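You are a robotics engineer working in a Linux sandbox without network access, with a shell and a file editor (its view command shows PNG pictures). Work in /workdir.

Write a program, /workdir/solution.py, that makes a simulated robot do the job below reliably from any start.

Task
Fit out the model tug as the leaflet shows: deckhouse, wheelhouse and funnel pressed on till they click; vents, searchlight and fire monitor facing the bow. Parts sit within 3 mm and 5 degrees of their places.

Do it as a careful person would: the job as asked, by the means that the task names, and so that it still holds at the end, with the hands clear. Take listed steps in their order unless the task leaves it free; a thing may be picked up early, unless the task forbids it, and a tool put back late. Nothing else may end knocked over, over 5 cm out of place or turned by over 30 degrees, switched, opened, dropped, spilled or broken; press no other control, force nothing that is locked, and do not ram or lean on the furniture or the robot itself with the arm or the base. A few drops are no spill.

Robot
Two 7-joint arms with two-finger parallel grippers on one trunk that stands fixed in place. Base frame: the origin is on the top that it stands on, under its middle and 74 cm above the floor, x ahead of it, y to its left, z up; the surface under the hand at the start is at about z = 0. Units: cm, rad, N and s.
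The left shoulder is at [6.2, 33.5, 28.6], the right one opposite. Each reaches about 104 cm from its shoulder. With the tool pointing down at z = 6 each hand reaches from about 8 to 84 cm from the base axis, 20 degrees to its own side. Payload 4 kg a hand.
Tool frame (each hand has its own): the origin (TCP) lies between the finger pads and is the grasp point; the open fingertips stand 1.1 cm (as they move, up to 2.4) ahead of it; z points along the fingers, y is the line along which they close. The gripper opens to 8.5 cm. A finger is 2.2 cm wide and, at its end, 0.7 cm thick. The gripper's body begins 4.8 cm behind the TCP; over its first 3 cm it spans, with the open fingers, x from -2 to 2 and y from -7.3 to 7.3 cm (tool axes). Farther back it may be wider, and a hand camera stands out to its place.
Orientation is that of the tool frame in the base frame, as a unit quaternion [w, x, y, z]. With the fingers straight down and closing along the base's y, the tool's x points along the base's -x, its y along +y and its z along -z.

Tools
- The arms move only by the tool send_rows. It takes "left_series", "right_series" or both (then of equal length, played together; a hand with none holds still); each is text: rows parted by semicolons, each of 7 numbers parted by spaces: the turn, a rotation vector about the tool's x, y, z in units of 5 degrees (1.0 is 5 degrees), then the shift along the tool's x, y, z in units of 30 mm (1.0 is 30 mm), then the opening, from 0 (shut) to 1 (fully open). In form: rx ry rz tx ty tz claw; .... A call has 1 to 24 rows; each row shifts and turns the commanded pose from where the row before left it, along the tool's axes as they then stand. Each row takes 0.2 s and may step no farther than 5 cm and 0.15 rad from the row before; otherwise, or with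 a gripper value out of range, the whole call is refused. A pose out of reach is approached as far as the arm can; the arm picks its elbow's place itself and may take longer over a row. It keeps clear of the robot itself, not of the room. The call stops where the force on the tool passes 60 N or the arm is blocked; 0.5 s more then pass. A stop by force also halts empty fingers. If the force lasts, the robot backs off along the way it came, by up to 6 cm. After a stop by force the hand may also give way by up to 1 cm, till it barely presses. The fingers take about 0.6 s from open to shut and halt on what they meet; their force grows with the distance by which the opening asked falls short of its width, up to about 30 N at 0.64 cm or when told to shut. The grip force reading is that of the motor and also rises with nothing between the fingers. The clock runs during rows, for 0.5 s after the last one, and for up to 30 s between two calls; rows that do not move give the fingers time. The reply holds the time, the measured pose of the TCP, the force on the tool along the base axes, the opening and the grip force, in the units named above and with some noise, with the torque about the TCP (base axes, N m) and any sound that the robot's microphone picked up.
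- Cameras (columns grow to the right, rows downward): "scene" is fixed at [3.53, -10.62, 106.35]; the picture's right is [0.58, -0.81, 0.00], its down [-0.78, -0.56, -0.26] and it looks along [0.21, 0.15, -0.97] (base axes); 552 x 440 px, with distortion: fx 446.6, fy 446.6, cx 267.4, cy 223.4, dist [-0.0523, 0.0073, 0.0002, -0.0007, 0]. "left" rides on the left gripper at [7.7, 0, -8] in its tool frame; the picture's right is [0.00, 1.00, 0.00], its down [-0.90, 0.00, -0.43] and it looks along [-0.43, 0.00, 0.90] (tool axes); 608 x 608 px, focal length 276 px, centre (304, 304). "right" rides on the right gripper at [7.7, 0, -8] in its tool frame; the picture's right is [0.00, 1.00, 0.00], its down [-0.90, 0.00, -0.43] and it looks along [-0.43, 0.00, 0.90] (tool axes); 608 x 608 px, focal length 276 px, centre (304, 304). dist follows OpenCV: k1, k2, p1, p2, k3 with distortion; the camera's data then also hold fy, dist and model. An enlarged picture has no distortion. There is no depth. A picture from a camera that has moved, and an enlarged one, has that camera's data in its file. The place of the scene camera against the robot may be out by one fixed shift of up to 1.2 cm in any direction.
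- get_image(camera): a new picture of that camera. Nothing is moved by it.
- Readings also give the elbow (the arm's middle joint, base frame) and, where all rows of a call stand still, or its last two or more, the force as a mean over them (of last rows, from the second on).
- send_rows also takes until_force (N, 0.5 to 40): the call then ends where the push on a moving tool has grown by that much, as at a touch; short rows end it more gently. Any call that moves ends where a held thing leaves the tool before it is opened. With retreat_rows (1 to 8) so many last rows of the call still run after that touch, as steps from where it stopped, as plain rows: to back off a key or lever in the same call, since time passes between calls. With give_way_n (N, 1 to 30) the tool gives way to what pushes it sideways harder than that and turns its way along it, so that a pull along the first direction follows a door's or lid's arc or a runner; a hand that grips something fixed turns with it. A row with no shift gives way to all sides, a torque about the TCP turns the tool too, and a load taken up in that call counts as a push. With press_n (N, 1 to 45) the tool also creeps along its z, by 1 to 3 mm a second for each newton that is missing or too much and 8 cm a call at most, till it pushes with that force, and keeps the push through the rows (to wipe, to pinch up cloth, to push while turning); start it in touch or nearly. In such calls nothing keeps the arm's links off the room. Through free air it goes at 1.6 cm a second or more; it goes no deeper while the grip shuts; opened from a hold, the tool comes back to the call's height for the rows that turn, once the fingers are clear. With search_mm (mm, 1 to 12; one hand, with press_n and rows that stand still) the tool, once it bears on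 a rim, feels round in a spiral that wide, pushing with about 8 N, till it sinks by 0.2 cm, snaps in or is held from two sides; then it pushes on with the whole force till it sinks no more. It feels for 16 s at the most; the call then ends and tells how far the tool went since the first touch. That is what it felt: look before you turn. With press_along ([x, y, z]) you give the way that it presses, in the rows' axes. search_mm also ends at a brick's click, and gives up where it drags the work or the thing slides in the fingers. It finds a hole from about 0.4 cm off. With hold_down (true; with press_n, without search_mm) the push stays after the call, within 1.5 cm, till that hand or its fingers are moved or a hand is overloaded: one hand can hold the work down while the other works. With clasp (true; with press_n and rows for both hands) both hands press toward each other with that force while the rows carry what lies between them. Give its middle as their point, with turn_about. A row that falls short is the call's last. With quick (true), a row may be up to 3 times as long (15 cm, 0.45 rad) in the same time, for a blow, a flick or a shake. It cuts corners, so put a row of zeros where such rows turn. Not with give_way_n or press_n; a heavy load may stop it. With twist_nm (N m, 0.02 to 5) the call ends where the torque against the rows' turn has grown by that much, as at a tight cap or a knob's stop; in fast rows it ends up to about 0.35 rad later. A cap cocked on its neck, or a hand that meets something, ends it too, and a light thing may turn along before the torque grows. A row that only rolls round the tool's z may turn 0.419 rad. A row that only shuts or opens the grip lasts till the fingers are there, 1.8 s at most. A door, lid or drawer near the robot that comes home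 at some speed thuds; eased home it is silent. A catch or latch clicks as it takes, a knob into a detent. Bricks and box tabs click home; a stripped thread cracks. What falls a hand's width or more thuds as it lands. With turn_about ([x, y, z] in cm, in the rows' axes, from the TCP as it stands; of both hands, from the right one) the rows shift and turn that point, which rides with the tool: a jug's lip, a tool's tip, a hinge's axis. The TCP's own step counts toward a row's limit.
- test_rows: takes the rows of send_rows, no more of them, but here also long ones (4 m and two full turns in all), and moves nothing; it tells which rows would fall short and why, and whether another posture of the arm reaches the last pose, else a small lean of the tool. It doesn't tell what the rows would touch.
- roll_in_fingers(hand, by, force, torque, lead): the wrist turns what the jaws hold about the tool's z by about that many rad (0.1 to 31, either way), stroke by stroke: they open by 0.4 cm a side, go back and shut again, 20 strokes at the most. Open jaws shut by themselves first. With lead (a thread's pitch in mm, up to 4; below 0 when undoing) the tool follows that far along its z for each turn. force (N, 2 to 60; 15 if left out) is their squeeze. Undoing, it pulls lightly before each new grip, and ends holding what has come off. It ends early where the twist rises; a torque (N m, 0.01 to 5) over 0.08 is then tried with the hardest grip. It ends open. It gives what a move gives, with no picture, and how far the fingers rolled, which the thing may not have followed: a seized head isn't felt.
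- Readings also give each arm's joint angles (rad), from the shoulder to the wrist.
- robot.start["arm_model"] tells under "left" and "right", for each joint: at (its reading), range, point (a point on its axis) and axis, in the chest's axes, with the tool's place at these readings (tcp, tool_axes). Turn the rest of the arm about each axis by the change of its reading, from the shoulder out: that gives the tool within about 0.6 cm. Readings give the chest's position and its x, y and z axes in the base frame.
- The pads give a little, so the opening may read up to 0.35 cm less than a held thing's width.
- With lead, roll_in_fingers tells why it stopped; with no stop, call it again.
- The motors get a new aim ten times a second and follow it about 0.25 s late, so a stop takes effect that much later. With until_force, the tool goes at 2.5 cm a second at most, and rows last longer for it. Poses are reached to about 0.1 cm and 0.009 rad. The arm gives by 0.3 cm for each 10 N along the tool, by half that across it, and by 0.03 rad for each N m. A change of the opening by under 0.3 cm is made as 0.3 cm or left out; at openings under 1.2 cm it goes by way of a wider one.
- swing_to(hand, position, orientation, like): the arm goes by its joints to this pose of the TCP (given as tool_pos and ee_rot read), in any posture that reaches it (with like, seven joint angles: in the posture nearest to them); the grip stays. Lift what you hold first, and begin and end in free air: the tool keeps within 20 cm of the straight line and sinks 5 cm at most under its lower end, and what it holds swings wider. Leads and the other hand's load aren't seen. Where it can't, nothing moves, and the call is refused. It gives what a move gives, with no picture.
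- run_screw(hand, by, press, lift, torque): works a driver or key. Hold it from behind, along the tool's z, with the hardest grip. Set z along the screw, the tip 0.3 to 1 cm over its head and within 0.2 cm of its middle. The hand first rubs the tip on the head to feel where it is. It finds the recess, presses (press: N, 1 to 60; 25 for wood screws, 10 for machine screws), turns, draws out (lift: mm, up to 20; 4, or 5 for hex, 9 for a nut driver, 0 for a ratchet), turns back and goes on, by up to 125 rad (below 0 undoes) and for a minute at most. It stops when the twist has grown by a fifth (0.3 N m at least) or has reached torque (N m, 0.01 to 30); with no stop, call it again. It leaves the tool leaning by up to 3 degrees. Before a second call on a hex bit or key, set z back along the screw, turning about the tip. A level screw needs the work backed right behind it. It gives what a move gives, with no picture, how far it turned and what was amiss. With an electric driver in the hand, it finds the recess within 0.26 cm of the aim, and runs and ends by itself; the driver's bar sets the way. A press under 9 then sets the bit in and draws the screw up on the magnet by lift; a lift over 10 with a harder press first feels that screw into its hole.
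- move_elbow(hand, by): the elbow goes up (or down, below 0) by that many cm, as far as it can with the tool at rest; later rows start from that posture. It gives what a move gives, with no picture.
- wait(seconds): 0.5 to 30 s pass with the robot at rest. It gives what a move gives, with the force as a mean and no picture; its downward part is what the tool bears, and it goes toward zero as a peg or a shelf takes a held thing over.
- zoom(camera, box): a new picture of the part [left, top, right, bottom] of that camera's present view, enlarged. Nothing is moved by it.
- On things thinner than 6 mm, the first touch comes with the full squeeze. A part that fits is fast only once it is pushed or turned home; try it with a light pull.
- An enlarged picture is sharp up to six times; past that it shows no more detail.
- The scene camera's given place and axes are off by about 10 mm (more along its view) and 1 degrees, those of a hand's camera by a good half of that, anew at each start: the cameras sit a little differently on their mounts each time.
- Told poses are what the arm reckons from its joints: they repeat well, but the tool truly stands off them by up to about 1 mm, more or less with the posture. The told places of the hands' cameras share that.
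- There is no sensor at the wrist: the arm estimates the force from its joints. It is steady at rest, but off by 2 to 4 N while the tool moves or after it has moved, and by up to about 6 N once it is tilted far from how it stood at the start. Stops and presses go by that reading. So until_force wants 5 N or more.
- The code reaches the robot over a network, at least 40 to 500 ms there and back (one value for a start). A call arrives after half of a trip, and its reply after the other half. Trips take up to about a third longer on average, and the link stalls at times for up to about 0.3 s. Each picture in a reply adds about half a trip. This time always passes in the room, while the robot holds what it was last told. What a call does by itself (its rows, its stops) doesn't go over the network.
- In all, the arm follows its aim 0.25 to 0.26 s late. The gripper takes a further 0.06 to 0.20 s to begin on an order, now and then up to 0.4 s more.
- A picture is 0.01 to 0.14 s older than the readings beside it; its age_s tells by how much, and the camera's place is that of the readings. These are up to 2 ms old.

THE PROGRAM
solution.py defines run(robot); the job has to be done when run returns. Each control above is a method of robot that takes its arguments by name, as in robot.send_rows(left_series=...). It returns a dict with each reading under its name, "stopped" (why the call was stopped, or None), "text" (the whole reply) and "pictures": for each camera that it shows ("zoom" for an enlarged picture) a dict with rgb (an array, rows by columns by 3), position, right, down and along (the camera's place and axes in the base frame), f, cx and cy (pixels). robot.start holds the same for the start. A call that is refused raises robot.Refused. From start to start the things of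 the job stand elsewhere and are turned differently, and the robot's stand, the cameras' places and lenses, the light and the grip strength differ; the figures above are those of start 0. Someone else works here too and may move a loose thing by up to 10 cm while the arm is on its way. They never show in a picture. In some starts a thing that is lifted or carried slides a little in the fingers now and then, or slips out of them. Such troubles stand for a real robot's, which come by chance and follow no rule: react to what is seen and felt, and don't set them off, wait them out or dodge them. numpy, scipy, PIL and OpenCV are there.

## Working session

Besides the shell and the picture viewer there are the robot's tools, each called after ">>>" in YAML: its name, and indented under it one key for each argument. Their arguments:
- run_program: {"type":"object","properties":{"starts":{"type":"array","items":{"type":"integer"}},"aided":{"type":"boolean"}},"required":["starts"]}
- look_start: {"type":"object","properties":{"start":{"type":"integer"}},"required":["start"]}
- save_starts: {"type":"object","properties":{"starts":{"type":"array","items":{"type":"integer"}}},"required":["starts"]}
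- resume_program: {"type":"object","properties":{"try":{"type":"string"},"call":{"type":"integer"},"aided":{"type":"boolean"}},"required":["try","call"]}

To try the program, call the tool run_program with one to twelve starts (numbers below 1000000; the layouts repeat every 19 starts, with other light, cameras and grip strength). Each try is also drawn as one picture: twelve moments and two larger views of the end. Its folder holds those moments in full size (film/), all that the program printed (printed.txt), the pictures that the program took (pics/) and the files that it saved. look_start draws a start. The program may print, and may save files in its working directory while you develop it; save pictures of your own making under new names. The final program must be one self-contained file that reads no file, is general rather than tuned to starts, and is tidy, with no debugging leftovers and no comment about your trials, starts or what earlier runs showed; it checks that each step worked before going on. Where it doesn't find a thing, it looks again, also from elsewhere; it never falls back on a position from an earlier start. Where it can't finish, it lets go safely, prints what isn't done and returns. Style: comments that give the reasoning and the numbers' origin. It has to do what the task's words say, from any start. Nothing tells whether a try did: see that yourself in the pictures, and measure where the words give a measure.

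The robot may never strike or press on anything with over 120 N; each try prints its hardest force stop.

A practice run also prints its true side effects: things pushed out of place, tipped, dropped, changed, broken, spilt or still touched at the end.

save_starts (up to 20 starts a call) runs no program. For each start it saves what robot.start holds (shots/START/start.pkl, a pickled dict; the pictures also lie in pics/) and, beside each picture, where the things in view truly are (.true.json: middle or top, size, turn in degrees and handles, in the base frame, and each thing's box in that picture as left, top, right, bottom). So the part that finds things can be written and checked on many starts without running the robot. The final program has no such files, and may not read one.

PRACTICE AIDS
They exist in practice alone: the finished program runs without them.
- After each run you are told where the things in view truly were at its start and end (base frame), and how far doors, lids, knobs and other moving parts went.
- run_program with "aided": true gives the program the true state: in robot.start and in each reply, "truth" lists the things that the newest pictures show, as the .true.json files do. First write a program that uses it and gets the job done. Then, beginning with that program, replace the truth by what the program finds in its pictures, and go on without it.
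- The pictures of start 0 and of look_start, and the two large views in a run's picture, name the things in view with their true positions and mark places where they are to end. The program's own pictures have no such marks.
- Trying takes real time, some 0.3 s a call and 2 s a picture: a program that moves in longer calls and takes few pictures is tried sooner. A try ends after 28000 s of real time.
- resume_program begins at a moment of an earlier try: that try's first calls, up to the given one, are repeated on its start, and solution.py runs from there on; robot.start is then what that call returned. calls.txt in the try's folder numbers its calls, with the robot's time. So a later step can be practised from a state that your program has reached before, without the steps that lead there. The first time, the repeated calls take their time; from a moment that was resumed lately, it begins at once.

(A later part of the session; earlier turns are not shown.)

```bash
cd /workdir/dev; cat src/30_view.py src/40_search.py
```

```text
# ---------------------------------------------------------------- pictures

# Lightness and two colour differences. The latter weigh more, since shadows hardly change them.
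OPPONENT = np.array([[0.33, 0.34, 0.33], [0.8, -0.8, 0], [0.35, 0.35, -0.7]], np.float32)


class View:
    """A picture of a hand camera, with what is known to stand in it."""

    def __init__(self, picture, opening):
        self.rgb = np.asarray(picture["rgb"], np.float32)
        self.lightness = np.percentile(self.rgb[::8, ::8].mean(2), 75)
        self.f = picture["f"]
        # The told centre counts from the picture's corner, an array from its first pixel's middle.
        self.centre = np.array([picture["cx"], picture["cy"]]) - 0.5
        along = unit(np.array(picture["along"], float))
        right = unit(np.cross(picture["down"], along))
        self.told = frame(right, np.cross(along, right), along, picture["position"])
        self.camera = self.told
        self.hand = (gripper(round(opening, 1), whole=False), self.told @ inv(MOUNT))
        self._slopes = {}
        self.stage([])

    def stage(self, things):
        """Name the things, each a shape and its pose, that may hide others."""
        self.screens = [self.hand] + things
        self._covered = None

    def covered(self):
        """A mask of the pixels that the staged things account for."""
        if self._covered is None:
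            self._covered = np.zeros(self.rgb.shape[:2], np.uint8)
            for shape, pose in self.screens:
                for solid in shape.solids:
                    seen = apply(inv(self.camera) @ pose, solid)
                    if seen[:, 2].max() > 1:
                        cv2.fillConvexPoly(self._covered, cv2.convexHull(self.pixels(seen).astype(np.int32)), 1)
            self._covered[[0, -1]] = self._covered[:, [0, -1]] = 1
            self._covered = cv2.dilate(self._covered, np.ones((7, 7), np.uint8))
        return self._covered

    def pixels(self, points):
        """Columns and rows of points that are given in the camera's frame."""
        return self.centre + self.f * points[..., :2] / np.maximum(points[..., 2:], 0.5)

    def project(self, points):
        return self.pixels(apply(inv(self.camera), points))

    def shows(self, points, apart_from=None):
        """Which points of the base frame are in the picture and behind none of its screens."""
        pixels = self.project(points)
        shown = ((pixels > 3) & (pixels < np.array(self.rgb.shape[1::-1]) - 4)).all(1)
        for shape, pose in self.screens:
            if shape is not apart_from and shown.any():
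                back = inv(pose)
                shown[shown] = ~shape.hides(apply(back, points[shown]), apply(back, self.camera[:3, 3]), -0.06)
        return shown

    def slopes(self, blur):
        """Slopes of the opponent channels along columns and rows, scaled to a step's height, and the lightness."""
        if blur not in self._slopes:
            smooth = cv2.GaussianBlur(self.rgb @ OPPONENT.T, (0, 0), blur)
            scale = np.hypot(blur, 1) * np.sqrt(2 * np.pi) / 8
            self._slopes[blur] = (cv2.Sobel(smooth, -1, 1, 0, scale=scale), cv2.Sobel(smooth, -1, 0, 1, scale=scale),
                                  smooth[..., 0].copy())
        return self._slopes[blur]

    @cached_property
    def edges(self):
        """The picture's edge pixels, their directions and their strengths from 0 to 1."""
        by_column, by_row, light = self.slopes(1)
        ridges = cv2.Canny((8 * by_column).astype(np.int16), (8 * by_row).astype(np.int16), 30, 50, L2gradient=True)
        rows, columns = np.nonzero(ridges)
        doubled = ((by_column[rows, columns] + 1j * by_row[rows, columns]) ** 2).sum(1)
        contrast = np.abs(doubled) / (0.08 * (light[rows, columns] + 20)) ** 2
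        along = np.angle(-doubled) / 2
        return np.column_stack([columns, rows]), np.column_stack([np.cos(along), np.sin(along)]), contrast / (1 + contrast)

    @cached_property
    def tints(self):
        """For each pixel the three numbers by which COLOURS tells colours apart."""
        red, green, blue = cv2.split(cv2.GaussianBlur(self.rgb, (0, 0), 0.8) / np.float32(self.lightness))
        light = (red + green + blue) / 3
        return cv2.merge([(red - green) / (light + 0.1), ((red + green) / 2 - blue) / (light + 0.1), light + 0.01])

    def has_colour(self, pixels, colours):
        """How well, from 0 to 1, rows of pixels agree with colours."""
        redness, yellowness, light = np.moveaxis(sample(self.tints, pixels), -1, 0)
        red, yellow, tolerance, darkest, lightest = np.moveaxis(np.array(list(COLOURS.values()), np.float32)[colours], -1, 0)
        off = ((redness - red) ** 2 + (yellowness - yellow) ** 2) / tolerance ** 2
        return 1 / (1 + off ** 3 + (darkest / light) ** 6 + (light / lightest) ** 6)


def sample(image, pixels):
    return cv2.remap(image, pixels.astype(np.float32), None, cv2.INTER_LINEAR, borderMode=cv2.BORDER_REPLICATE)


class EdgeMatch:
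    """The edges that a picture has across a shape's outline, within a reach (cm) of it."""

    def __init__(self, shape, view, in_camera, reach, count=300):
        points, tangents, length = shape.outline(inv(in_camera)[:3, 3], count)
        shown = view.shows(apply(view.camera @ in_camera, points), shape)
        self.view, self.points = view, points[shown]
        self.share = shown.sum() / max(len(shown), 1)
        self.length = length * self.share
        if not self.length:
            return
        seen = apply(in_camera, self.points)
        self.origins = view.pixels(seen)
        along = unit(view.pixels(seen + 0.01 * tangents[shown] @ in_camera[:3, :3].T) - self.origins)
        self.normals = along[:, ::-1] * [1, -1]
        self.scale = view.f / max(np.median(seen[:, 2]), 1)  # pixels in a cm
        self.reach = max(reach * self.scale, 4)
        blur = min((1, 2, 3.5), key=lambda b: abs(b - self.reach / 12))
        steps = np.linspace(-self.reach, self.reach, 2 * int(np.clip(1.5 * self.reach / blur, 8, 30)) + 1)
        lines = self.origins[:, None] + steps[:, None] * self.normals[:, None]
        by_column, by_row, light = (sample(image, lines) for image in view.slopes(blur))
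        across, lengthwise = (norm(by_column * d[:, None, :1] + by_row * d[:, None, 1:], axis=2)
                              for d in (self.normals, along))
        before, here, after = across[:, :-2], across[:, 1:-1], across[:, 2:]
        # An edge counts where it runs the outline's way; a step of 8 % of the lightness counts half.
        contrast = (np.maximum(across ** 2 - 5 * lengthwise ** 2, 0) / (0.08 * (light + 20)) ** 2)[:, 1:-1]
        strength = contrast / (1 + contrast) * ((here > before) & (here >= after))
        strength *= np.sqrt(here / (across.max(1, keepdims=True) + 1e-6))
        places = steps[1:-1] + (steps[1] - steps[0]) * (after - before) / np.maximum(2 * (2 * here - before - after), 1e-6)
        best = np.argsort(-strength, axis=1)[:, :3]
        self.strengths = np.take_along_axis(strength, best, 1)
        self.places = np.take_along_axis(places, best, 1) * (self.strengths > 0)

    def offsets(self, in_camera):
        """How far, in pixels, the outline's points have gone along their normals in another pose."""
        return ((self.view.pixels(apply(in_camera, self.points)) - self.origins) * self.normals).sum(1)

    def pull(self, offsets, width):
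        """For each point: the way to the edges within about a width (pixels), and how much is there."""
        gaps = self.places - offsets[:, None]
        weights = self.strengths * np.exp(-0.5 * (gaps / width) ** 2)
        return (weights * gaps).sum(1) / (weights.sum(1) + 1e-9), weights.sum(1)


def fit(pairs, place, spread, reaches, count=300):
    """Find the numbers x that lay shapes' outlines on the pictures' edges.

    pairs lists (shape, view); place(x) gives each shape's pose in its view's camera; spread
    tells how far each number is expected to be from 0. The search narrows through reaches (cm).
    """
    spread = np.asarray(spread, float)
    x = np.zeros(len(spread))
    for reach in reaches:
        poses = place(x)
        tried = [place(x + 1e-4 * step) for step in np.eye(len(x))]
        matches = []
        for i, (shape, view) in enumerate(pairs):
            match = EdgeMatch(shape, view, poses[i], reach, count)
            if match.length:
                matches.append((match, np.column_stack([match.offsets(t[i]) for t in tried]) / 1e-4))
        change = np.zeros(len(x))
        for narrowing in (0.6, 0.5, 0.4, 0.3, 0.25, 0.2):
            normal, right = np.diag(spread ** -2), -(x + change) / spread ** 2
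            for match, slopes in matches:
                gaps, found = match.pull(slopes @ change, narrowing * match.reach)
                # Neighbouring points err together: a whole outline counts as 100 measurements.
                weights = found / (found + 0.3) * 100 / count / (narrowing * match.reach) ** 2
                normal = normal + slopes.T @ (slopes * weights[:, None])
                right = right + slopes.T @ (weights * gaps)
            change += np.linalg.solve(normal, right)
        x = x + change
    return x


# ---------------------------------------------------------------- finding things
# Views are redrawn as a camera at the same place would see them looking straight down. In such a
# chart a thing that slides over the table keeps its look, so one template serves for many places.

EDGE_WAYS = 8


def from_above(rays, tangents):
    """For rays from the camera: how far they run per cm down, and which way their tangents lie in a chart."""
    runs = rays[..., :2] / np.maximum(-rays[..., 2:], 0.2 * norm(rays, axis=-1, keepdims=True))
    along = tangents[..., :2] + runs * tangents[..., 2:]
    return runs, np.arctan2(along[..., 1], along[..., 0]) / np.pi * EDGE_WAYS


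def chart(view, corner, size, step, colours):
    """Layers, from 0 to 1, for edges of each direction and for some colours; and which cells are not covered.

    The cell (i, j) is where rays run by (corner + (i, j)) * step per cm down.
    """
    axes = view.camera[:3, :3]
    pixels, along, strengths = view.edges
    runs, ways = from_above((pixels - view.centre) / view.f @ axes.T[:2] + axes.T[2], along @ axes.T[:2])
    cells = np.round(runs / step).astype(int) - corner
    inside = ((cells >= 0) & (cells < size)).all(1) & (view.covered()[pixels[:, 1], pixels[:, 0]] == 0)
    cells, ways, strengths = cells[inside], ways[inside], strengths[inside]
    layers = np.zeros((EDGE_WAYS + len(colours), *size), np.float32)
    for way in np.round(ways) + [[-1], [0], [1]]:
        np.maximum.at(layers, (way.astype(int) % EDGE_WAYS, *cells.T), strengths * np.clip(1.5 - abs(way - ways), 0, 1))

    rays = np.pad((grid(range(3 * size[0]), range(3 * size[1])) / 3 - 1 / 3 + corner) * step, ((0, 0), (0, 1)), constant_values=-1)
    pixels = view.pixels(10 * rays @ axes).reshape(3 * size[0], 3 * size[1], 2)
    for layer, agreement in zip(layers[EDGE_WAYS:], view.has_colour(pixels, colours[:, None, None])):
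        layer[:] = cv2.dilate(agreement, None)[1::3, 1::3]
    return layers, sample(view.covered(), pixels[1::3, 1::3]) == 0


def slide(shape, views, poses, cell, span):
    """Each pose slid over the table, by up to span cells, to where it suits the views best; and its score."""
    turns, centres = poses[:, :3, :3].astype(np.float32), poses[:, :3, :3] @ shape.centre + poses[:, :3, 3]
    colours = np.unique(shape.skin_colours[shape.skin_colours >= 0])
    scores = 0
    for view in views:
        eye = view.camera[:3, 3]
        templates = shape.templates[(((eye - centres)[:, None] @ turns)[:, 0] @ VIEWPOINTS.T).argmax(1)]
        rays = templates[..., :3] @ turns.swapaxes(1, 2) + (poses[:, None, :3, 3] - eye).astype(np.float32)
        runs, ways = from_above(rays, templates[..., 3:6] @ turns.swapaxes(1, 2))
        layer = np.where(templates[..., 6] < 0, np.round(ways).astype(int) % EDGE_WAYS,
                         EDGE_WAYS + np.searchsorted(colours, templates[..., 6]))
        step = cell / np.average(-rays[..., 2], weights=templates[..., 7])
        cells = np.round(runs / step).astype(int).reshape(-1, 2).T
        corner = cells.min(1)
        layers, free = chart(view, corner - span, cells.max(1) - corner + 2 * span + 1, step, colours)
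        layers = np.array([np.maximum(one, 0.55 * cv2.dilate(one, None)) for one in layers])
        # What is found all around is no evidence: edges in a clutter, or white on a grey table.
        layers[:EDGE_WAYS] -= 0.25 + 0.4 * layers[:EDGE_WAYS].mean(0)
        layers[EDGE_WAYS:] -= np.maximum(layers[EDGE_WAYS:].mean((1, 2), keepdims=True), 0.6)
        windows = sliding_window_view(layers * free, (2 * span + 1,) * 2, axis=(1, 2))
        used, columns = np.unique(np.ravel_multi_index((layer.ravel(), *(cells - corner[:, None])), windows.shape[:3]),
                                  return_inverse=True)
        weights = csr_matrix((templates[..., 7].ravel(), columns, np.arange(len(poses) + 1) * layer.shape[1]))
        scores = scores + weights @ windows[np.unravel_index(used, windows.shape[:3])].reshape(len(used), -1)
    poses = poses.copy()
    poses[:, :2, 3] += cell * grid(*[range(-span, span + 1)] * 2)[scores.argmax(1)]
    return poses, scores.max(1) / len(views)


def likely_spots(shape, views, middle, reach, count):
    """The places within a reach of the middle where the views show most edges and most of the shape's colours."""
    cell = 0.4
    span = int(reach / cell)
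    colours, shares = np.unique(shape.skin_colours[shape.skin_colours >= 0], return_counts=True)
    blur, evidence = 0.45 * shape.radius / cell, 0
    for view in views:
        eye = view.camera[:3, 3]
        layers, free = chart(view, np.round((middle - eye)[:2] / cell).astype(int) - span, [2 * span + 1] * 2,
                             cell / (eye - middle)[2], colours)
        near = np.array([cv2.GaussianBlur(one * free, (0, 0), blur) for one in layers])
        around = np.array([cv2.GaussianBlur(one, (0, 0), 2 * blur) for one in layers[EDGE_WAYS:]])
        # A part has edges of all directions, where a board's side has one; and its colours stand out.
        evidence += np.sqrt(np.median(near[:EDGE_WAYS], axis=0)
                            + 0.4 * np.average((near[EDGE_WAYS:] - around).clip(0), axis=0, weights=shares))
    places = middle + np.pad(cell * grid(*[range(-span, span + 1)] * 2), ((0, 0), (0, 1)))
    evidence, spots = evidence.ravel(), []
    for _ in range(count):
        spots.append(places[evidence.argmax()])
        evidence[norm(places - spots[-1], axis=1) < 0.6 * shape.radius + 1.3] = -1
    return spots


def resting(shape, turns, spot, levels):
    """Poses with these turns that have their centre over a spot and their lowest point on each of the levels."""
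    poses = np.tile(np.eye(4), (len(levels), len(turns), 1, 1))
    poses[..., :3, :3] = turns
    poses[..., :2, 3] = spot[:2] - (turns @ shape.centre)[:, :2]
    poses[..., 2, 3] = np.array(levels)[:, None] - (turns[:, 2] @ shape.corners.T).min(1)
    return poses.reshape(-1, 4, 4)


def distinct(shape, poses, scores, apart, count):
    """The best poses, leaving out those whose points lie within a distance of a better one's."""
    marks = (shape.centre + 0.7 * shape.radius * np.eye(3)) @ poses[:, :3, :3].swapaxes(1, 2) + poses[:, None, :3, 3]
    scores, best = scores.copy(), []
    while len(best) < count and scores.max() > -9:
        best.append(scores.argmax())
        scores[norm(marks - marks[best[-1]], axis=2).max(1) < apart] = -9
    return poses[best]


def headings(count):
    return Rotation.from_rotvec(np.outer(np.arange(count) * 2 * np.pi / count, Z)).as_matrix()


ANY_TURN = np.vstack([headings(16) @ tip_onto(up, Z)[:3, :3] for up in [Z, *directions(70)]])
SMALL_TURNS = np.vstack([np.zeros(3), directions(14)])


def search(shape, views, spots, ground, count):
    """The likeliest few poses of a loose part that lies anyhow near one of the spots, from coarse to fine.

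    ground lists the things, each a shape, its pose and the level of its top, that it may lie on besides the table.
    """
    levels = sorted({0, *(level for _, _, level in ground)})
    probes = shape.corners[::len(shape.corners) // 24 + 1]

    def attempt(poses, cell, span):
        poses, scores = slide(shape, views, poses, cell, span)
        points = probes @ poses[:, :3, :3].swapaxes(1, 2) + poses[:, None, :3, 3]
        gaps = points[..., 2].min(1)
        for thing, pose, _ in ground:
            gaps = np.minimum(gaps, thing.distance(apply(inv(pose), points.reshape(-1, 3))).reshape(len(poses), -1).min(1))
        return poses, scores - 0.3 * np.maximum(np.abs(gaps) - cell - 0.2, 0)  # it neither floats nor sinks in

    coarse = [attempt(resting(shape, ANY_TURN, spot, levels), shape.radius / 8, 7) for spot in spots]
    coarse.sort(key=lambda found: -found[1].max())
    fine = []
    for poses, scores in coarse[:3]:
        cell = shape.radius / 8
        if scores.max() > coarse[0][1].max() - 0.2:
            for swing, kept in ((0.2, 40), (0.12, 24), (0.07, 12)):
                best = distinct(shape, poses, scores, max(2 * cell, 0.2 * shape.radius), kept)
                cell = max(0.6 * cell, 0.06)
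                turns = Rotation.from_rotvec(swing * SMALL_TURNS).as_matrix()
                poses, scores = attempt(np.vstack([resting(shape, turns @ pose[:3, :3], apply(pose, shape.centre), levels)
                                                   for pose in best]), cell, 2)
            fine.append((poses, scores))
    return distinct(shape, *map(np.concatenate, zip(*fine)), 0.4 * shape.radius, count)


def search_upright(shape, views, spot):
    """The likeliest pose, each way round, of a big thing that stands on the table within 15 cm of a spot."""
    level = [shape.corners[:, 2].min()]
    coarse, coarse_scores = slide(shape, views, resting(shape, headings(120), spot, level), 0.9, 17)
    alike = coarse[:, :3, 0] @ coarse[coarse_scores.argmax(), :3, 0]
    found = []
    for chosen in (alike > -0.9, alike <= -0.9):
        poses, scores = coarse[chosen], coarse_scores[chosen]
        for cell, swing, kept in ((0.55, 1.5 * DEG, 16), (0.35, 0.8 * DEG, 6)):
            turns = Rotation.from_rotvec(np.outer(swing * np.arange(-2, 3), Z)).as_matrix()
            poses = np.vstack([resting(shape, turns @ pose[:3, :3], apply(pose, shape.centre), level)
                               for pose in distinct(shape, poses, scores, 5 * cell, kept)])
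            poses, scores = slide(shape, views, poses, cell, 5)
        found.append(poses[scores.argmax()])
    return found


def support(shape, views, pose):
    """How well views bear out a pose: a score to compare poses by, and the shares of outline and colours found."""
    lengths, areas = np.full(2, 1e-9), np.full(2, 1e-9)
    for view in views:
        match = EdgeMatch(shape, view, inv(view.camera) @ pose, 0.15)
        if match.length:
            found = match.pull(np.zeros(len(match.points)), max(0.05 * match.scale, 1.3))[1]
            lengths += match.length * np.array([np.minimum(found, 1).mean(), 1])
        points, colours, area = shape.face(apply(inv(pose), view.camera[:3, 3]), 300)
        shown = view.shows(apply(pose, points), shape)
        if shown.any():
            agreement = view.has_colour(view.project(apply(pose, points[shown]))[None], colours[shown])
            areas += area * shown.mean() * np.array([agreement.mean(), 1])
    score = (lengths @ [1, -0.25] + areas @ [1, -0.95] * 3) / len(views)
    return score, lengths[0] / (lengths[1] + 1e-3), areas[0] / (areas[1] + 1e-3)


def settle(shape, views, pose, spread, reaches, axes=None):
    """The pose near a given one in which a shape's outline lies on the views' edges.

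    The spread is along the shape's own axes or those of another pose.
    """
    pivot = frame(*(pose if axes is None else axes)[:3, :3].T, apply(pose, shape.centre))
    within = inv(pivot) @ pose

    def place(x):
        return [inv(view.camera) @ nudged(pivot, x) @ within for view in views]

    return nudged(pivot, fit([(shape, view) for view in views], place, spread, reaches)) @ within


def settle_level(shape, views, pose, slack, swing, reaches):
    """The same for a thing that can only have slid and turned on the table."""
    return settle(shape, views, pose, [slack, slack, 1e-3, 1e-4, 1e-4, swing], reaches, np.eye(4))


def calibrate(views, things, guess, reaches):
    """How a hand's camera sits on its mount, from views of things that stand flat on the table; and their poses.

    The arm's told poses are a little off too: the hand may lean in all views, and each has a hair of its own.
    """
    def unpack(x):
        moves, hairs = x[8:8 + 3 * len(things)].reshape(-1, 3), x[8 + 3 * len(things):].reshape(-1, 2)
        error, lean = nudged(guess, x), turn((*x[6:8], 0))
        poses = [pose @ shift((a, b, 0)) @ turn(Z * c) for (_, pose), (a, b, c) in zip(things, moves)]
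        cameras = [about(view.hand[1][:3, 3], lean) @ view.told @ error @ shift((*hair, 0)) for view, hair in zip(views, hairs)]
        return error, poses, cameras

    def place(x):
        _, poses, cameras = unpack(x)
        return [inv(camera) @ pose for camera in cameras for pose in poses]

    spread = [0.8, 0.8, 1] + [DEG] * 3 + [0.3 * DEG] * 2 + [0.5, 0.5, 2 * DEG] * len(things) + [0.04] * 2 * len(views)
    error, poses, cameras = unpack(fit([(shape, view) for view in views for shape, _ in things], place, spread, reaches, 600))
    for view, camera in zip(views, cameras):
        view.camera = camera
    return error, poses
```

```bash
cd /workdir/dev; cat src/50_arm.py src/55_kit.py src/60_plan.py
```

```text
# ---------------------------------------------------------------- arms

class Setback(Exception):
    """A step did not work."""


def wrapped(angles):
    return (angles + np.pi) % (2 * np.pi) - np.pi


def between(first, second, share):
    pose = turn(share * turn_between(first, second)) @ first
    pose[:3, 3] = first[:3, 3] + share * (second[:3, 3] - first[:3, 3])
    return pose


def steps_along(poses, length, swing):
    """The poses after the first, with more between them so that no step is longer or turns more than given."""
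    steps = []
    for first, second in zip(poses, poses[1:]):
        count = max(norm(second[:3, 3] - first[:3, 3]) / length, norm(turn_between(first, second)) / swing, 1)
        steps += [between(first, second, share) for share in np.linspace(0, 1, int(np.ceil(count)) + 1)[1:]]
    return steps


def stitched(tiles):
    """One picture from overlapping enlargements of one view. Each has its own exposure."""
    centres = np.array([(tile["cx"], tile["cy"]) for tile in tiles])
    corners = centres.max(0) - centres
    side = len(tiles[0]["rgb"])
    size = tuple(int(n) + side for n in corners.max(0))
    ramp = np.minimum(np.arange(1, side + 1), np.arange(side, 0, -1)).astype(np.float32)
    total, weights = np.zeros((size[1], size[0], 3), np.float32), np.full((size[1], size[0], 1), 1e-9, np.float32)
    for tile, corner in zip(tiles, corners):
        move = np.column_stack([np.eye(2), corner])
        rgb = cv2.warpAffine(np.asarray(tile["rgb"], np.float32), move, size, borderMode=cv2.BORDER_REPLICATE)
        weight = cv2.warpAffine(np.outer(ramp, ramp), move, size)[..., None]
        shared = (np.minimum(weight, weights) > 1)[..., 0]
        if shared.any():
            rgb *= (total[shared] / weights[shared]).sum(0) / (rgb[shared].sum(0) + 1)
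        total += rgb * weight
        weights += weight
    return dict(tiles[0], rgb=total / weights, cx=centres[:, 0].max(), cy=centres[:, 1].max())


class Arm:
    UPPER_ARM, FOREARM, HAND = 42.1, 31.4, 31.0  # between the joints of the robot's arm model

    def __init__(self, robot, side):
        self.robot, self.side = robot, side
        self.sign = 1 if side == "left" else -1
        joints = np.array(robot.start["arm_model"][side]["point"]) + robot.start["chest position"]
        self.shoulder = np.append(joints[0, :2], joints[1, 2])
        self.lens = robot.start["pictures"][side]
        self.mount_error = np.eye(4)
        self.biases = []  # by which the told places of the camera disagreed with those of the tool
        # The camera's colour cast is that of the light, nearly grey pixels: mostly the table.
        pixels = np.asarray(self.lens["rgb"], np.float32)[::4, ::4].reshape(-1, 3) + 1
        pixels = pixels[pixels.mean(1) >= np.median(pixels.mean(1))]
        pixels /= pixels.mean(1, keepdims=True)
        self.white = np.median(pixels[np.ptp(pixels, axis=1) <= max(0.22, np.ptp(pixels, axis=1).min())], axis=0)
        self.read(robot.start)
        self.aim, self.opening = self.pose, min(self.width, FULLY_OPEN)

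    def read(self, reply):
        self.reply = reply
        self.pose = shift(reply[self.side + "_tool_pos"])
        self.pose[:3, :3] = Rotation.from_quat(np.roll(reply[self.side + "_ee_rot"], -1)).as_matrix()
        self.width = reply[self.side + "_grip_width"]
        self.force = np.array(reply[self.side + "_ft_force"])
        self.joints = np.array(reply[self.side + "_joint angles"])

    def wrist(self, pose):
        return pose[:3, 3] - self.HAND * pose[:3, 2] - self.shoulder

    def posture(self, pose):
        """The joint angles for a pose, with the elbow straight above the line from shoulder to wrist."""
        x, y, z = self.wrist(pose)
        upper, fore = self.UPPER_ARM, self.FOREARM
        elbow = np.arccos(np.clip((x * x + y * y + z * z - upper ** 2 - fore ** 2) / (2 * upper * fore), -1, 1))
        lean = np.arctan2(np.hypot(x, y), z) - np.arctan2(fore * np.sin(elbow), upper + fore * np.cos(elbow))
        heading = np.arctan2(y, x)
        hand = turn(-Y * (lean + elbow)) @ turn(-Z * heading) @ pose
        way = np.arctan2(hand[1, 2], hand[0, 2])
        twist = wrapped(2 * way) / 2  # the wrist bends to both sides
        bend = np.arccos(np.clip(hand[2, 2], -1, 1)) * np.cos(way - twist)
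        roll = np.arctan2(hand[0, 1] - hand[1, 0], -hand[0, 0] - hand[1, 1])
        return np.array([-heading, lean, 0, elbow, twist, bend, roll - twist]) * ([self.sign, 1] * 4)[:7]

    def has_room(self, pose):
        """Whether the elbow can bend to this pose, and the wrist stays off the walls and the shelf."""
        x, y, z = self.wrist(pose) + self.shoulder
        return 25 < norm(self.wrist(pose)) < 71 and x < BACK_WALL - 6 and y > RIGHT_WALL + 6 and (z < 58 or x < 35.5)

    def strain(self, pose):
        """A cost for a pose: the last joint near the end of its range, or the wrist bent through straight."""
        twist, bend, roll = self.posture(pose)[4:]
        return 0.05 * abs(roll) + 3 * max(abs(wrapped(roll)) - 2.6, 0) + 0.3 * twist ** 2 + min(max(0.1 - bend, 0) * 4, 1)

    def series(self, poses):
        """The rows, as the robot takes them, that lead from the commanded pose through these poses."""
        rows = []
        for before, pose in zip([self.aim] + poses, poses):
            step = inv(before) @ pose
            row = [*turn_between(np.eye(4), step) / (5 * DEG), *step[:3, 3] / 3, self.opening / FULLY_OPEN]
            rows.append(" ".join(f"{number:.5f}" for number in row))
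        return {self.side + "_series": "; ".join(rows)}

    def reaches(self, poses):
        try:
            return "fall short" not in self.robot.test_rows(**self.series(poses))["text"]
        except self.robot.Refused:
            return False

    def go(self, poses, speed=20.0, rest=0, **feeling):
        """Go straight from pose to pose (cm/s) and rest for some rows. Tells whether nothing stopped that."""
        steps = steps_along([self.aim] + poses, 0.2 * speed, min(0.14, 0.012 * speed))
        steps += ([self.aim] + steps)[-1:] * rest
        for first in range(0, len(steps), 24):
            self.read(self.robot.send_rows(**self.series(steps[first:first + 24]), **feeling))
            if self.reply["stopped"] or "press_n" in feeling:
                self.aim = self.pose
                return False
            self.aim = steps[first:first + 24][-1]
        return True

    def trim(self, pose):
        """The arm stops up to 0.1 cm short of its aim: aim past the pose until the tool is there."""
        for _ in range(3):
            short = (pose - self.pose)[:3, 3]
            if norm(short) > 0.05:
                self.go([shift(short) @ self.aim], rest=1)

    def grip(self, opening):
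        self.opening = opening
        self.go([], rest=3)

    def swing(self, pose):
        """Go by the joints, into the posture with the elbow up, where it is clear of the room."""
        quaternion = np.roll(Rotation.from_matrix(pose[:3, :3]).as_quat(), 1)
        self.read(self.robot.swing_to(hand=self.side, position=pose[:3, 3].tolist(),
                                      orientation=quaternion.tolist(), like=self.posture(pose).clip(-3, 3).tolist()))
        self.aim = self.pose

    def look(self, points, detail=0.0):
        """A view of the region round some points: one enlargement, or several for a detail in pixels per cm."""
        seen = apply(inv(self.pose @ MOUNT @ self.mount_error), points)
        full = len(self.lens["rgb"])
        pixels = np.clip(full / 2 + self.lens["f"] * seen[:, :2] / np.maximum(seen[:, 2:], 1), 0, full)
        low, high = pixels.min(0), pixels.max(0)
        side = min((high - low).max() + 1, full * self.lens["f"] / max(seen[:, 2].mean() * detail, 1))
        side = int(np.clip(side, full / 6 + 1, full))  # sharp up to six times
        counts = np.ceil(np.maximum(high - low - side, 0) / (0.92 * side)).astype(int) + 1
        slack = np.maximum(side - (high - low), 0) / 2
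        corners = grid(*map(np.linspace, low - slack, high + slack - side, counts)).clip(0, full - side).astype(int)
        tiles = [self.robot.zoom(camera=self.side, box=[left, top, left + side, top + side])["pictures"]["zoom"]
                 for left, top in corners.tolist()]
        picture = stitched(tiles)
        self.biases.append(picture["position"] - (self.pose @ MOUNT)[:3, 3])
        picture.update(rgb=picture["rgb"] / self.white, position=picture["position"] - np.median(self.biases, axis=0))
        view = View(picture, np.clip(self.width, 0, FULLY_OPEN))
        view.camera = view.told @ self.mount_error
        return view
# ---------------------------------------------------------------- what is where

# These come on board B, and are looked for on its side first.
ON_THE_RIGHT = ("windlass", "wheelhouse", "roof", "fire monitor", "searchlight", "mast")


class Thing:
    def __init__(self, name, shape, pose=None):
        self.name, self.shape, self.pose = name, shape, pose

    @property
    def centre(self):
        return apply(self.pose, self.shape.centre)


class Part(Thing):
    """A part of the kit.

    seat is its place in the hull's frame, and ways tells how many turns about the vertical look
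    alike there. Each hold names the axis along which the fingers close, the height at which they
    pinch, how far their tips should reach past that, and a cost.
    """

    def __init__(self, name, solids, seat, ways, holds, clicks=False, rolls=False):
        super().__init__(name, Shape(solids))
        self.seats = [shift(seat) @ turn(Z * 2 * np.pi * way / ways) for way in range(ways)]
        self.holds, self.clicks, self.rolls = holds, clicks, rolls
        self.side = "right" if name in ON_THE_RIGHT else "left"
        self.aboard = None  # its pose in the hull's frame, once it is fitted


def kit():
    """The parts in the leaflet's order. The seats are those of the pegs that its arrows point at."""
    upper, top = DECK + 2.4, DECK + 5.8
    vent_holds = [(X, 2.4, 1.0, 0), (Y, 2.4, 1.0, 0.8)]
    around = [apply(turn(Z * step * np.pi / 6), X) for step in range(6)]
    return [Part("deckhouse", deckhouse(), (0.4, 0, DECK), 1, [(Y, 1.9, 1.1, 0)], clicks=True),
            Part("windlass", windlass(), (10.1, 0, DECK), 2, [(X, 0.7, 0.5, 0), (Y, 0.7, 0.5, 0.3)]),
            Part("winch", winch(), (-7.9, 0, DECK), 2, [(Y, 0.7, 0.5, 0), (X, 0.7, 0.5, 0.3)]),
            Part("lifeboat", lifeboat(), (-11.3, 0, DECK), 2, [(X, 1.6, 0.7, 0), (Y, 1.6, 0.7, 2)]),
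            Part("flagstaff", flagstaff(), (-13.9, 0, DECK), 1, [(Y, 1.15, 0.7, 0)], rolls=True),
            Part("port vent", vent(), (-4.5, 1.4, upper), 1, vent_holds, rolls=True),
            Part("starboard vent", vent(), (-4.5, -1.4, upper), 1, vent_holds, rolls=True),
            Part("funnel", funnel(), (-1.6, 0, upper), 12, [(axis, 3.4, 1.4, 0) for axis in around], clicks=True, rolls=True),
            Part("wheelhouse", wheelhouse(), (4.3, 0, upper), 1, [(Y, 1.8, 1.1, 0), (X, 1.8, 0.8, 0.2)], clicks=True),
            Part("roof", roof(), (4.3, 0, upper + 2.4), 1, [(Y, 0.65, 0.45, 0), (X, 0.65, 0.45, 0.2)]),
            Part("fire monitor", monitor(), (4.6, 1.2, top), 1, [(Y, 0.75, 0.5, 0)], rolls=True),
            Part("searchlight", searchlight(), (4.6, -1.2, top), 1, [(X, 1.8, 0.8, 0), (Y, 1.8, 0.8, 0.8)], rolls=True),
            Part("mast", mast(), (1.3, 0, upper), 2, [(X, 5.9, 0.9, 0), (Y, 1.4, 0.7, 1)], rolls=True)]


def gap(shape, pose, things, limit=1.0):
    """How far, up to a limit, a shape stays from the table and from some things."""
    least = min(limit, apply(pose, shape.corners)[:, 2].min())
    for thing in things:
        if least > 0 and norm(thing.centre - apply(pose, shape.centre)) < shape.radius + thing.shape.radius + limit:
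            relative = inv(thing.pose) @ pose
            least = min(thing.shape.distance(apply(relative, shape.cloud), least).min(),
                        shape.distance(apply(inv(relative), thing.shape.cloud), least).min())
    return least


class Bench:
    """All that stands on the table, as far as it has been found."""
    CORNER, SIZE = np.array([-20, -80]), (110, 170)  # of the maps of the table, in cells of 1 cm

    def __init__(self):
        self.hull = Thing("hull", Shape(*hull(), spacing=0.15))
        self.boards = {"left": Thing("left board", Shape(board([(0, 0.2), (6.2, 0.2), (6.6, -6.3)]), spacing=0.25)),
                       "right": Thing("right board", Shape(board([(-6.2, 0), (0, 0), (6.2, 0)]), spacing=0.25))}
        self.label = Shape(label(), spacing=0.5)
        self.leaflet = Thing("leaflet", Shape(*leaflet(), spacing=0.5))
        self.basket = Thing("basket", Shape(*basket(), spacing=0.5))
        self.trunk = Thing("trunk", trunk(), np.eye(4))
        self.parts = kit()

    def things(self, *apart_from):
        everything = [*self.boards.values(), *self.parts, self.hull, self.leaflet, self.basket, self.trunk]
        return [thing for thing in everything if thing.pose is not None and thing not in apart_from]

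    def fitted(self):
        return [part for part in self.parts if part.aboard is not None]

    def move_ship(self, pose):
        self.hull.pose = pose
        for part in self.fitted():
            part.pose = pose @ part.aboard

    def stage(self, views, *apart_from):
        """Tell views what is known to stand in them. Of the boards, only the labels can be taken for a part."""
        boards = self.boards.values()
        for view in views:
            view.stage([(self.label if thing in boards else thing.shape, thing.pose) for thing in self.things(*apart_from)])

    @classmethod
    def cells(cls, points):
        return tuple(np.clip(np.round(points[:, :2] - cls.CORNER).astype(int), 0, np.array(cls.SIZE) - 1).T)

    def heights(self, *apart_from):
        heights = np.zeros(self.SIZE, np.float32)
        for thing in self.things(*apart_from):
            points = apply(thing.pose, thing.shape.cloud)
            np.maximum.at(heights, self.cells(points), points[:, 2])
        return heights

    def skyline(self, *apart_from):
        """The heights that a travelling hand stays above: 2 cm from everything, and within the walls."""
        heights = cv2.dilate(self.heights(*apart_from), np.ones((5, 5), np.uint8)) + 2
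        heights[BACK_WALL - self.CORNER[0]:] = heights[:, :RIGHT_WALL - self.CORNER[1]] = 99
        return heights

    def free_spots(self, arm, part):
        """A few level places within easy reach, as far from other things as may be."""
        heights = self.heights(part)
        room = cv2.distanceTransform((heights < BOARD + 0.8).astype(np.uint8), cv2.DIST_L2, 5).ravel()
        footprint = np.ones((2 * int(min(part.shape.radius, 3) + 1) + 1,) * 2, np.uint8)
        level = (cv2.dilate(heights, footprint) - cv2.erode(heights, footprint) < 0.15).ravel()
        places = np.column_stack([grid(*map(range, self.SIZE)) + self.CORNER, heights.ravel()])
        merit = np.minimum(room, 9) - 0.25 * norm(places - (34, 24 * arm.sign, 0), axis=1)
        merit[~level | (room < part.shape.radius + 1) | (norm((places - arm.shoulder)[:, :2], axis=1) < 25)] = -99
        spots = []
        while len(spots) < 5 and merit.max() > -3:
            spots.append(places[merit.argmax()])
            merit[norm(places - spots[-1], axis=1) < 6] = -99
        return spots
# ---------------------------------------------------------------- choosing a grip and a way

Grip = namedtuple("Grip", "cost tool width")  # tool: the tool's pose in the part's frame
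Move = namedtuple("Move", "arm part grip spare target final")  # spare: how much wider than the part the fingers come
LET_GO = 0.6  # how much wider than a part the fingers open to leave it


def lean(tool):
    return float(np.arccos(np.clip(-tool[2, 2], -1, 1)))


def heading(tool):
    """Where the camera's side of the hand points, once the hand is set upright."""
    x = (tip_onto(tool[:3, 2], -Z) @ tool)[:3, 0]
    return np.arctan2(x[1], x[0])


def upright_tool(position, way):
    return shift(position) @ turn(Z * (way + np.pi)) @ DOWN


def backed(tool, distance):
    return tool @ shift(-distance * Z)


def standoff(part, grip):
    """How far the tool has to back off until its fingertips are clear of the part."""
    return fingertip(grip.width) - apply(inv(grip.tool), part.shape.corners)[:, 2].min() + 1.0


def routes(arm, start, end, skyline, points):
    """Ways from pose to pose that keep some points of the tool frame above the skyline.

    They go round the arm's foot. The first turns the hand the way that its last joint allows, the second the other way.
    """
    (r0, a0), (r1, a1) = ((np.hypot(x, y), np.arctan2(y, x)) for x, y, _ in (pose[:3, 3] - arm.shoulder for pose in (start, end)))
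    first = heading(start)
    spin = wrapped(heading(end) - a1) - wrapped(first - a0) + a1 - a0
    # Where the way bulges out under the shelf, it keeps the wrist below that.
    ceiling = 26 if max(r0, r1) * np.cos(np.clip(0, *sorted((a0, a1)))) > 29 else 99
    for spin in (spin, spin - np.copysign(2 * np.pi, spin)):
        count = int(max(norm(end[:3, 3] - start[:3, 3]) / 3, abs(spin) / 0.25, angle(start[:3, 2], end[:3, 2]) / 0.1)) + 2
        poses = []
        for share in np.linspace(0, 1, count):
            radius, around = r0 + share * (r1 - r0), a0 + share * (a1 - a0)
            blend = start + share * (end - start)
            position = (*(arm.shoulder[:2] + radius * np.array([np.cos(around), np.sin(around)])), min(blend[2, 3], ceiling))
            poses.append(shift(position) @ tip_onto(-Z, unit(blend[:3, 2])) @ upright_tool(0, first + share * spin))
        clouds = [apply(pose, points) for pose in poses]
        lifts = np.array([max((skyline[Bench.cells(cloud)] - cloud[:, 2]).max(), 0) for cloud in clouds])
        # It is up one step early, and climbs by no more than 3 cm a step.
        apart = np.abs(np.subtract.outer(np.arange(count), np.arange(count)))
        lifts = (lifts - 3 * np.maximum(apart - 1, 0)).max(1)
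        poses = [shift(lift * Z) @ pose for lift, pose in zip(lifts, poses)]
        if lifts.max() < 30 and all(arm.has_room(pose) for pose in poses[1:]):
            yield poses + [end]


def thinned(route):
    """At most nine poses of a route, with its first and last stretch: for asking the robot about it."""
    return [route[i] for i in np.unique(np.linspace(0, len(route) - 2, 8).round().astype(int))] + route[-1:]


def grips(part):
    """The grips by which a part can be taken as it lies without the hand's touching the table."""
    holds = list(part.holds)
    up = part.pose[2, :3]
    if part.rolls and abs(up[2]) < 0.9:  # it may lie on any side, and the fingers have to close level
        across = unit(np.cross(Z, up))
        holds += [(across, height, reach, cost + 1 - abs(across @ axis)) for axis, height, reach, cost in holds[:2]]
    found = []
    for axis, height, reach, cost in holds:
        for closing in (axis, -axis):
            for pitch in DEG * np.arange(-176, 177, 8):
                pinch = frame(np.cross(closing, -Z), closing, -Z, height * Z) @ turn(Y * pitch)
                leaning = lean(part.pose @ pinch)
                if leaning > 58 * DEG:
                    continue
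                x, y, z = apply(inv(pinch), part.shape.cloud).T
                for depth, aside in grid(np.linspace(reach, 0.3, 2 + int(reach / 0.6)), (0, -0.4, 0.4, -0.8, 0.8)):
                    held = y[(abs(x - aside) < 1.1) & (z < depth) & (z > depth - 3.8)]  # what lies between the pads
                    width = np.ptp(held)
                    tool = pinch @ shift((aside, held.min() + width / 2, depth - fingertip(width)))
                    if apply(part.pose @ tool, gripper(round(width, 1)).corners)[:, 2].min() > 0.08:
                        found.append(Grip(cost + 0.5 * abs(pitch) + leaning ** 2 + 1 - depth / reach + abs(aside), tool, width))
    return sorted(found, key=lambda grip: grip.cost)


def tightness(part, grip, pose, spare, others):
    """A cost for how near the hand comes to other things as it takes or leaves a part there; None if too near."""
    tool, hand = pose @ grip.tool, gripper(round(grip.width + spare, 1))
    least = 0.6
    for shape, back in ((gripper(round(grip.width, 1)), 0), (hand, 0), (hand, 1), (hand, 2.2), (hand, standoff(part, grip))):
        least = gap(shape, backed(tool, back), others, least)
        if least < 0.06:
            return None
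    # Behind the fingers the hand's shape is known less well.
    if gap(hand_body(), tool, others + [Thing(part.name, part.shape, pose)]) < 0.7:
        return None
    return 0.12 / least - 0.2


def pickups(bench, arm, part, count):
    """The best grips for which there is room round a part, each with its spare opening; one for each turn of the hand."""
    found, others = {}, bench.things(part)
    for grip in grips(part):
        tool, key = part.pose @ grip.tool, grip.tool[:3, :3].tobytes()
        if len(found.get(key, [])) >= 4 or not (arm.has_room(tool) and arm.has_room(backed(tool, standoff(part, grip)))):
            continue
        for spare, extra in ((1.5, 0), (0.8, 0.4)):
            cost = tightness(part, grip, part.pose, spare, others)
            if cost is not None:
                found.setdefault(key, []).append((grip._replace(cost=grip.cost + cost + extra + arm.strain(tool)), spare))
                break
        if len(found) > count:
            break
    return sum(found.values(), [])


def load_points(part, grip):
    return np.vstack([gripper(round(grip.width, 1)).cloud, apply(inv(grip.tool), part.shape.cloud[::5])])


def can_do(bench, move):
    """Whether the arm gets to the part and from there to the target, by the robot's own judgement."""
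    arm, part, grip = move.arm, move.part, move.grip
    take, leave = part.pose @ grip.tool, move.target @ grip.tool
    back = standoff(part, grip)
    for there in routes(arm, arm.aim, backed(take, back), bench.skyline(), gripper(FULLY_OPEN).cloud):
        if arm.reaches(thinned(there) + [take]):
            return any(arm.reaches(thinned(there) + [take] + thinned(onward) + [backed(leave, back)])
                       for onward in routes(arm, take, leave, bench.skyline(part), load_points(part, grip)))
    return False


def best_move(bench, arm, part, takes, targets, most_lean, final=False, wanted=lambda target: True):
    """The cheapest way to bring a part, by one of the pickups, to one of the targets (cost, pose)."""
    options = []
    for grip, spare in takes:
        for cost, target in targets(grip):
            tool = target @ grip.tool
            if lean(tool) < most_lean and arm.has_room(tool):
                options.append((grip.cost + cost + 3 * lean(tool) ** 2, len(options), 0, Move(arm, part, grip, spare, target, final)))
    heapq.heapify(options)
    others, asked = bench.things(part), 0
    while options and asked < 25:
        cost, number, stage, move = heapq.heappop(options)
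        if stage == 0:
            heapq.heappush(options, (cost + arm.strain(move.target @ move.grip.tool), number, 1, move))
        elif stage == 1:
            extra = tightness(part, move.grip, move.target, LET_GO, others)
            if extra is not None:
                heapq.heappush(options, (cost + extra, number, 2, move))
        elif wanted(move.target):
            if can_do(bench, move):
                return move
            asked += 1
    return None


def set_downs(part, tip, spots):
    """Poses (cost, pose) of a part that is tipped from how it lies, at each spot and turned every way."""
    turns = headings(12) @ (tip @ part.pose)[:3, :3]
    return [(0.15 * rank, pose) for rank, spot in enumerate(spots) for pose in resting(part.shape, turns, spot, [spot[2]])]


def plan(bench, arm, part):
    """The next move for a part: to its seat; else to stand it up; else to where there is more room."""
    takes = pickups(bench, arm, part, 40)
    seats = [(0, bench.hull.pose @ seat) for seat in part.seats]
    move = best_move(bench, arm, part, takes, lambda grip: seats, (18 if part.clicks else 34) * DEG, final=True)
    if move:
        return move
    spots, tilt = bench.free_spots(arm, part), angle(part.pose[:3, 2], Z)
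    righting = turn_between(np.eye(4), tip_onto(part.pose[:3, 2], Z))
    # A squat part drops onto its foot by itself from 20 degrees or so.
    shortfalls = [0] if part.rolls or tilt < 60 * DEG else [0, 10 * DEG, 20 * DEG, 28 * DEG]
    standing = [(cost + 8 * short, pose) for short in shortfalls
                for cost, pose in set_downs(part, turn(righting - short * unit(righting)), spots)]
    move = best_move(bench, arm, part, takes, lambda grip: standing, 58 * DEG)
    if move:
        return move
    lying = set_downs(part, np.eye(4), spots)
    return best_move(bench, arm, part, takes, lambda grip: lying, 58 * DEG, wanted=lambda target: can_right(bench, arm, part, target))


def can_right(bench, arm, part, pose):
    """Whether a part that lay there could be taken by a hand that leans far over towards its top."""
    now, part.pose = part.pose, pose
    steep = [grip for grip in grips(part) if lean(grip.tool) < angle(pose[:3, 2], Z) - 45 * DEG]
    part.pose = now
    return any(arm.has_room(pose @ grip.tool) and arm.strain(pose @ grip.tool) < 0.8
               and tightness(part, grip, pose, 1.5, bench.things(part)) is not None for grip in steep[:30])
```

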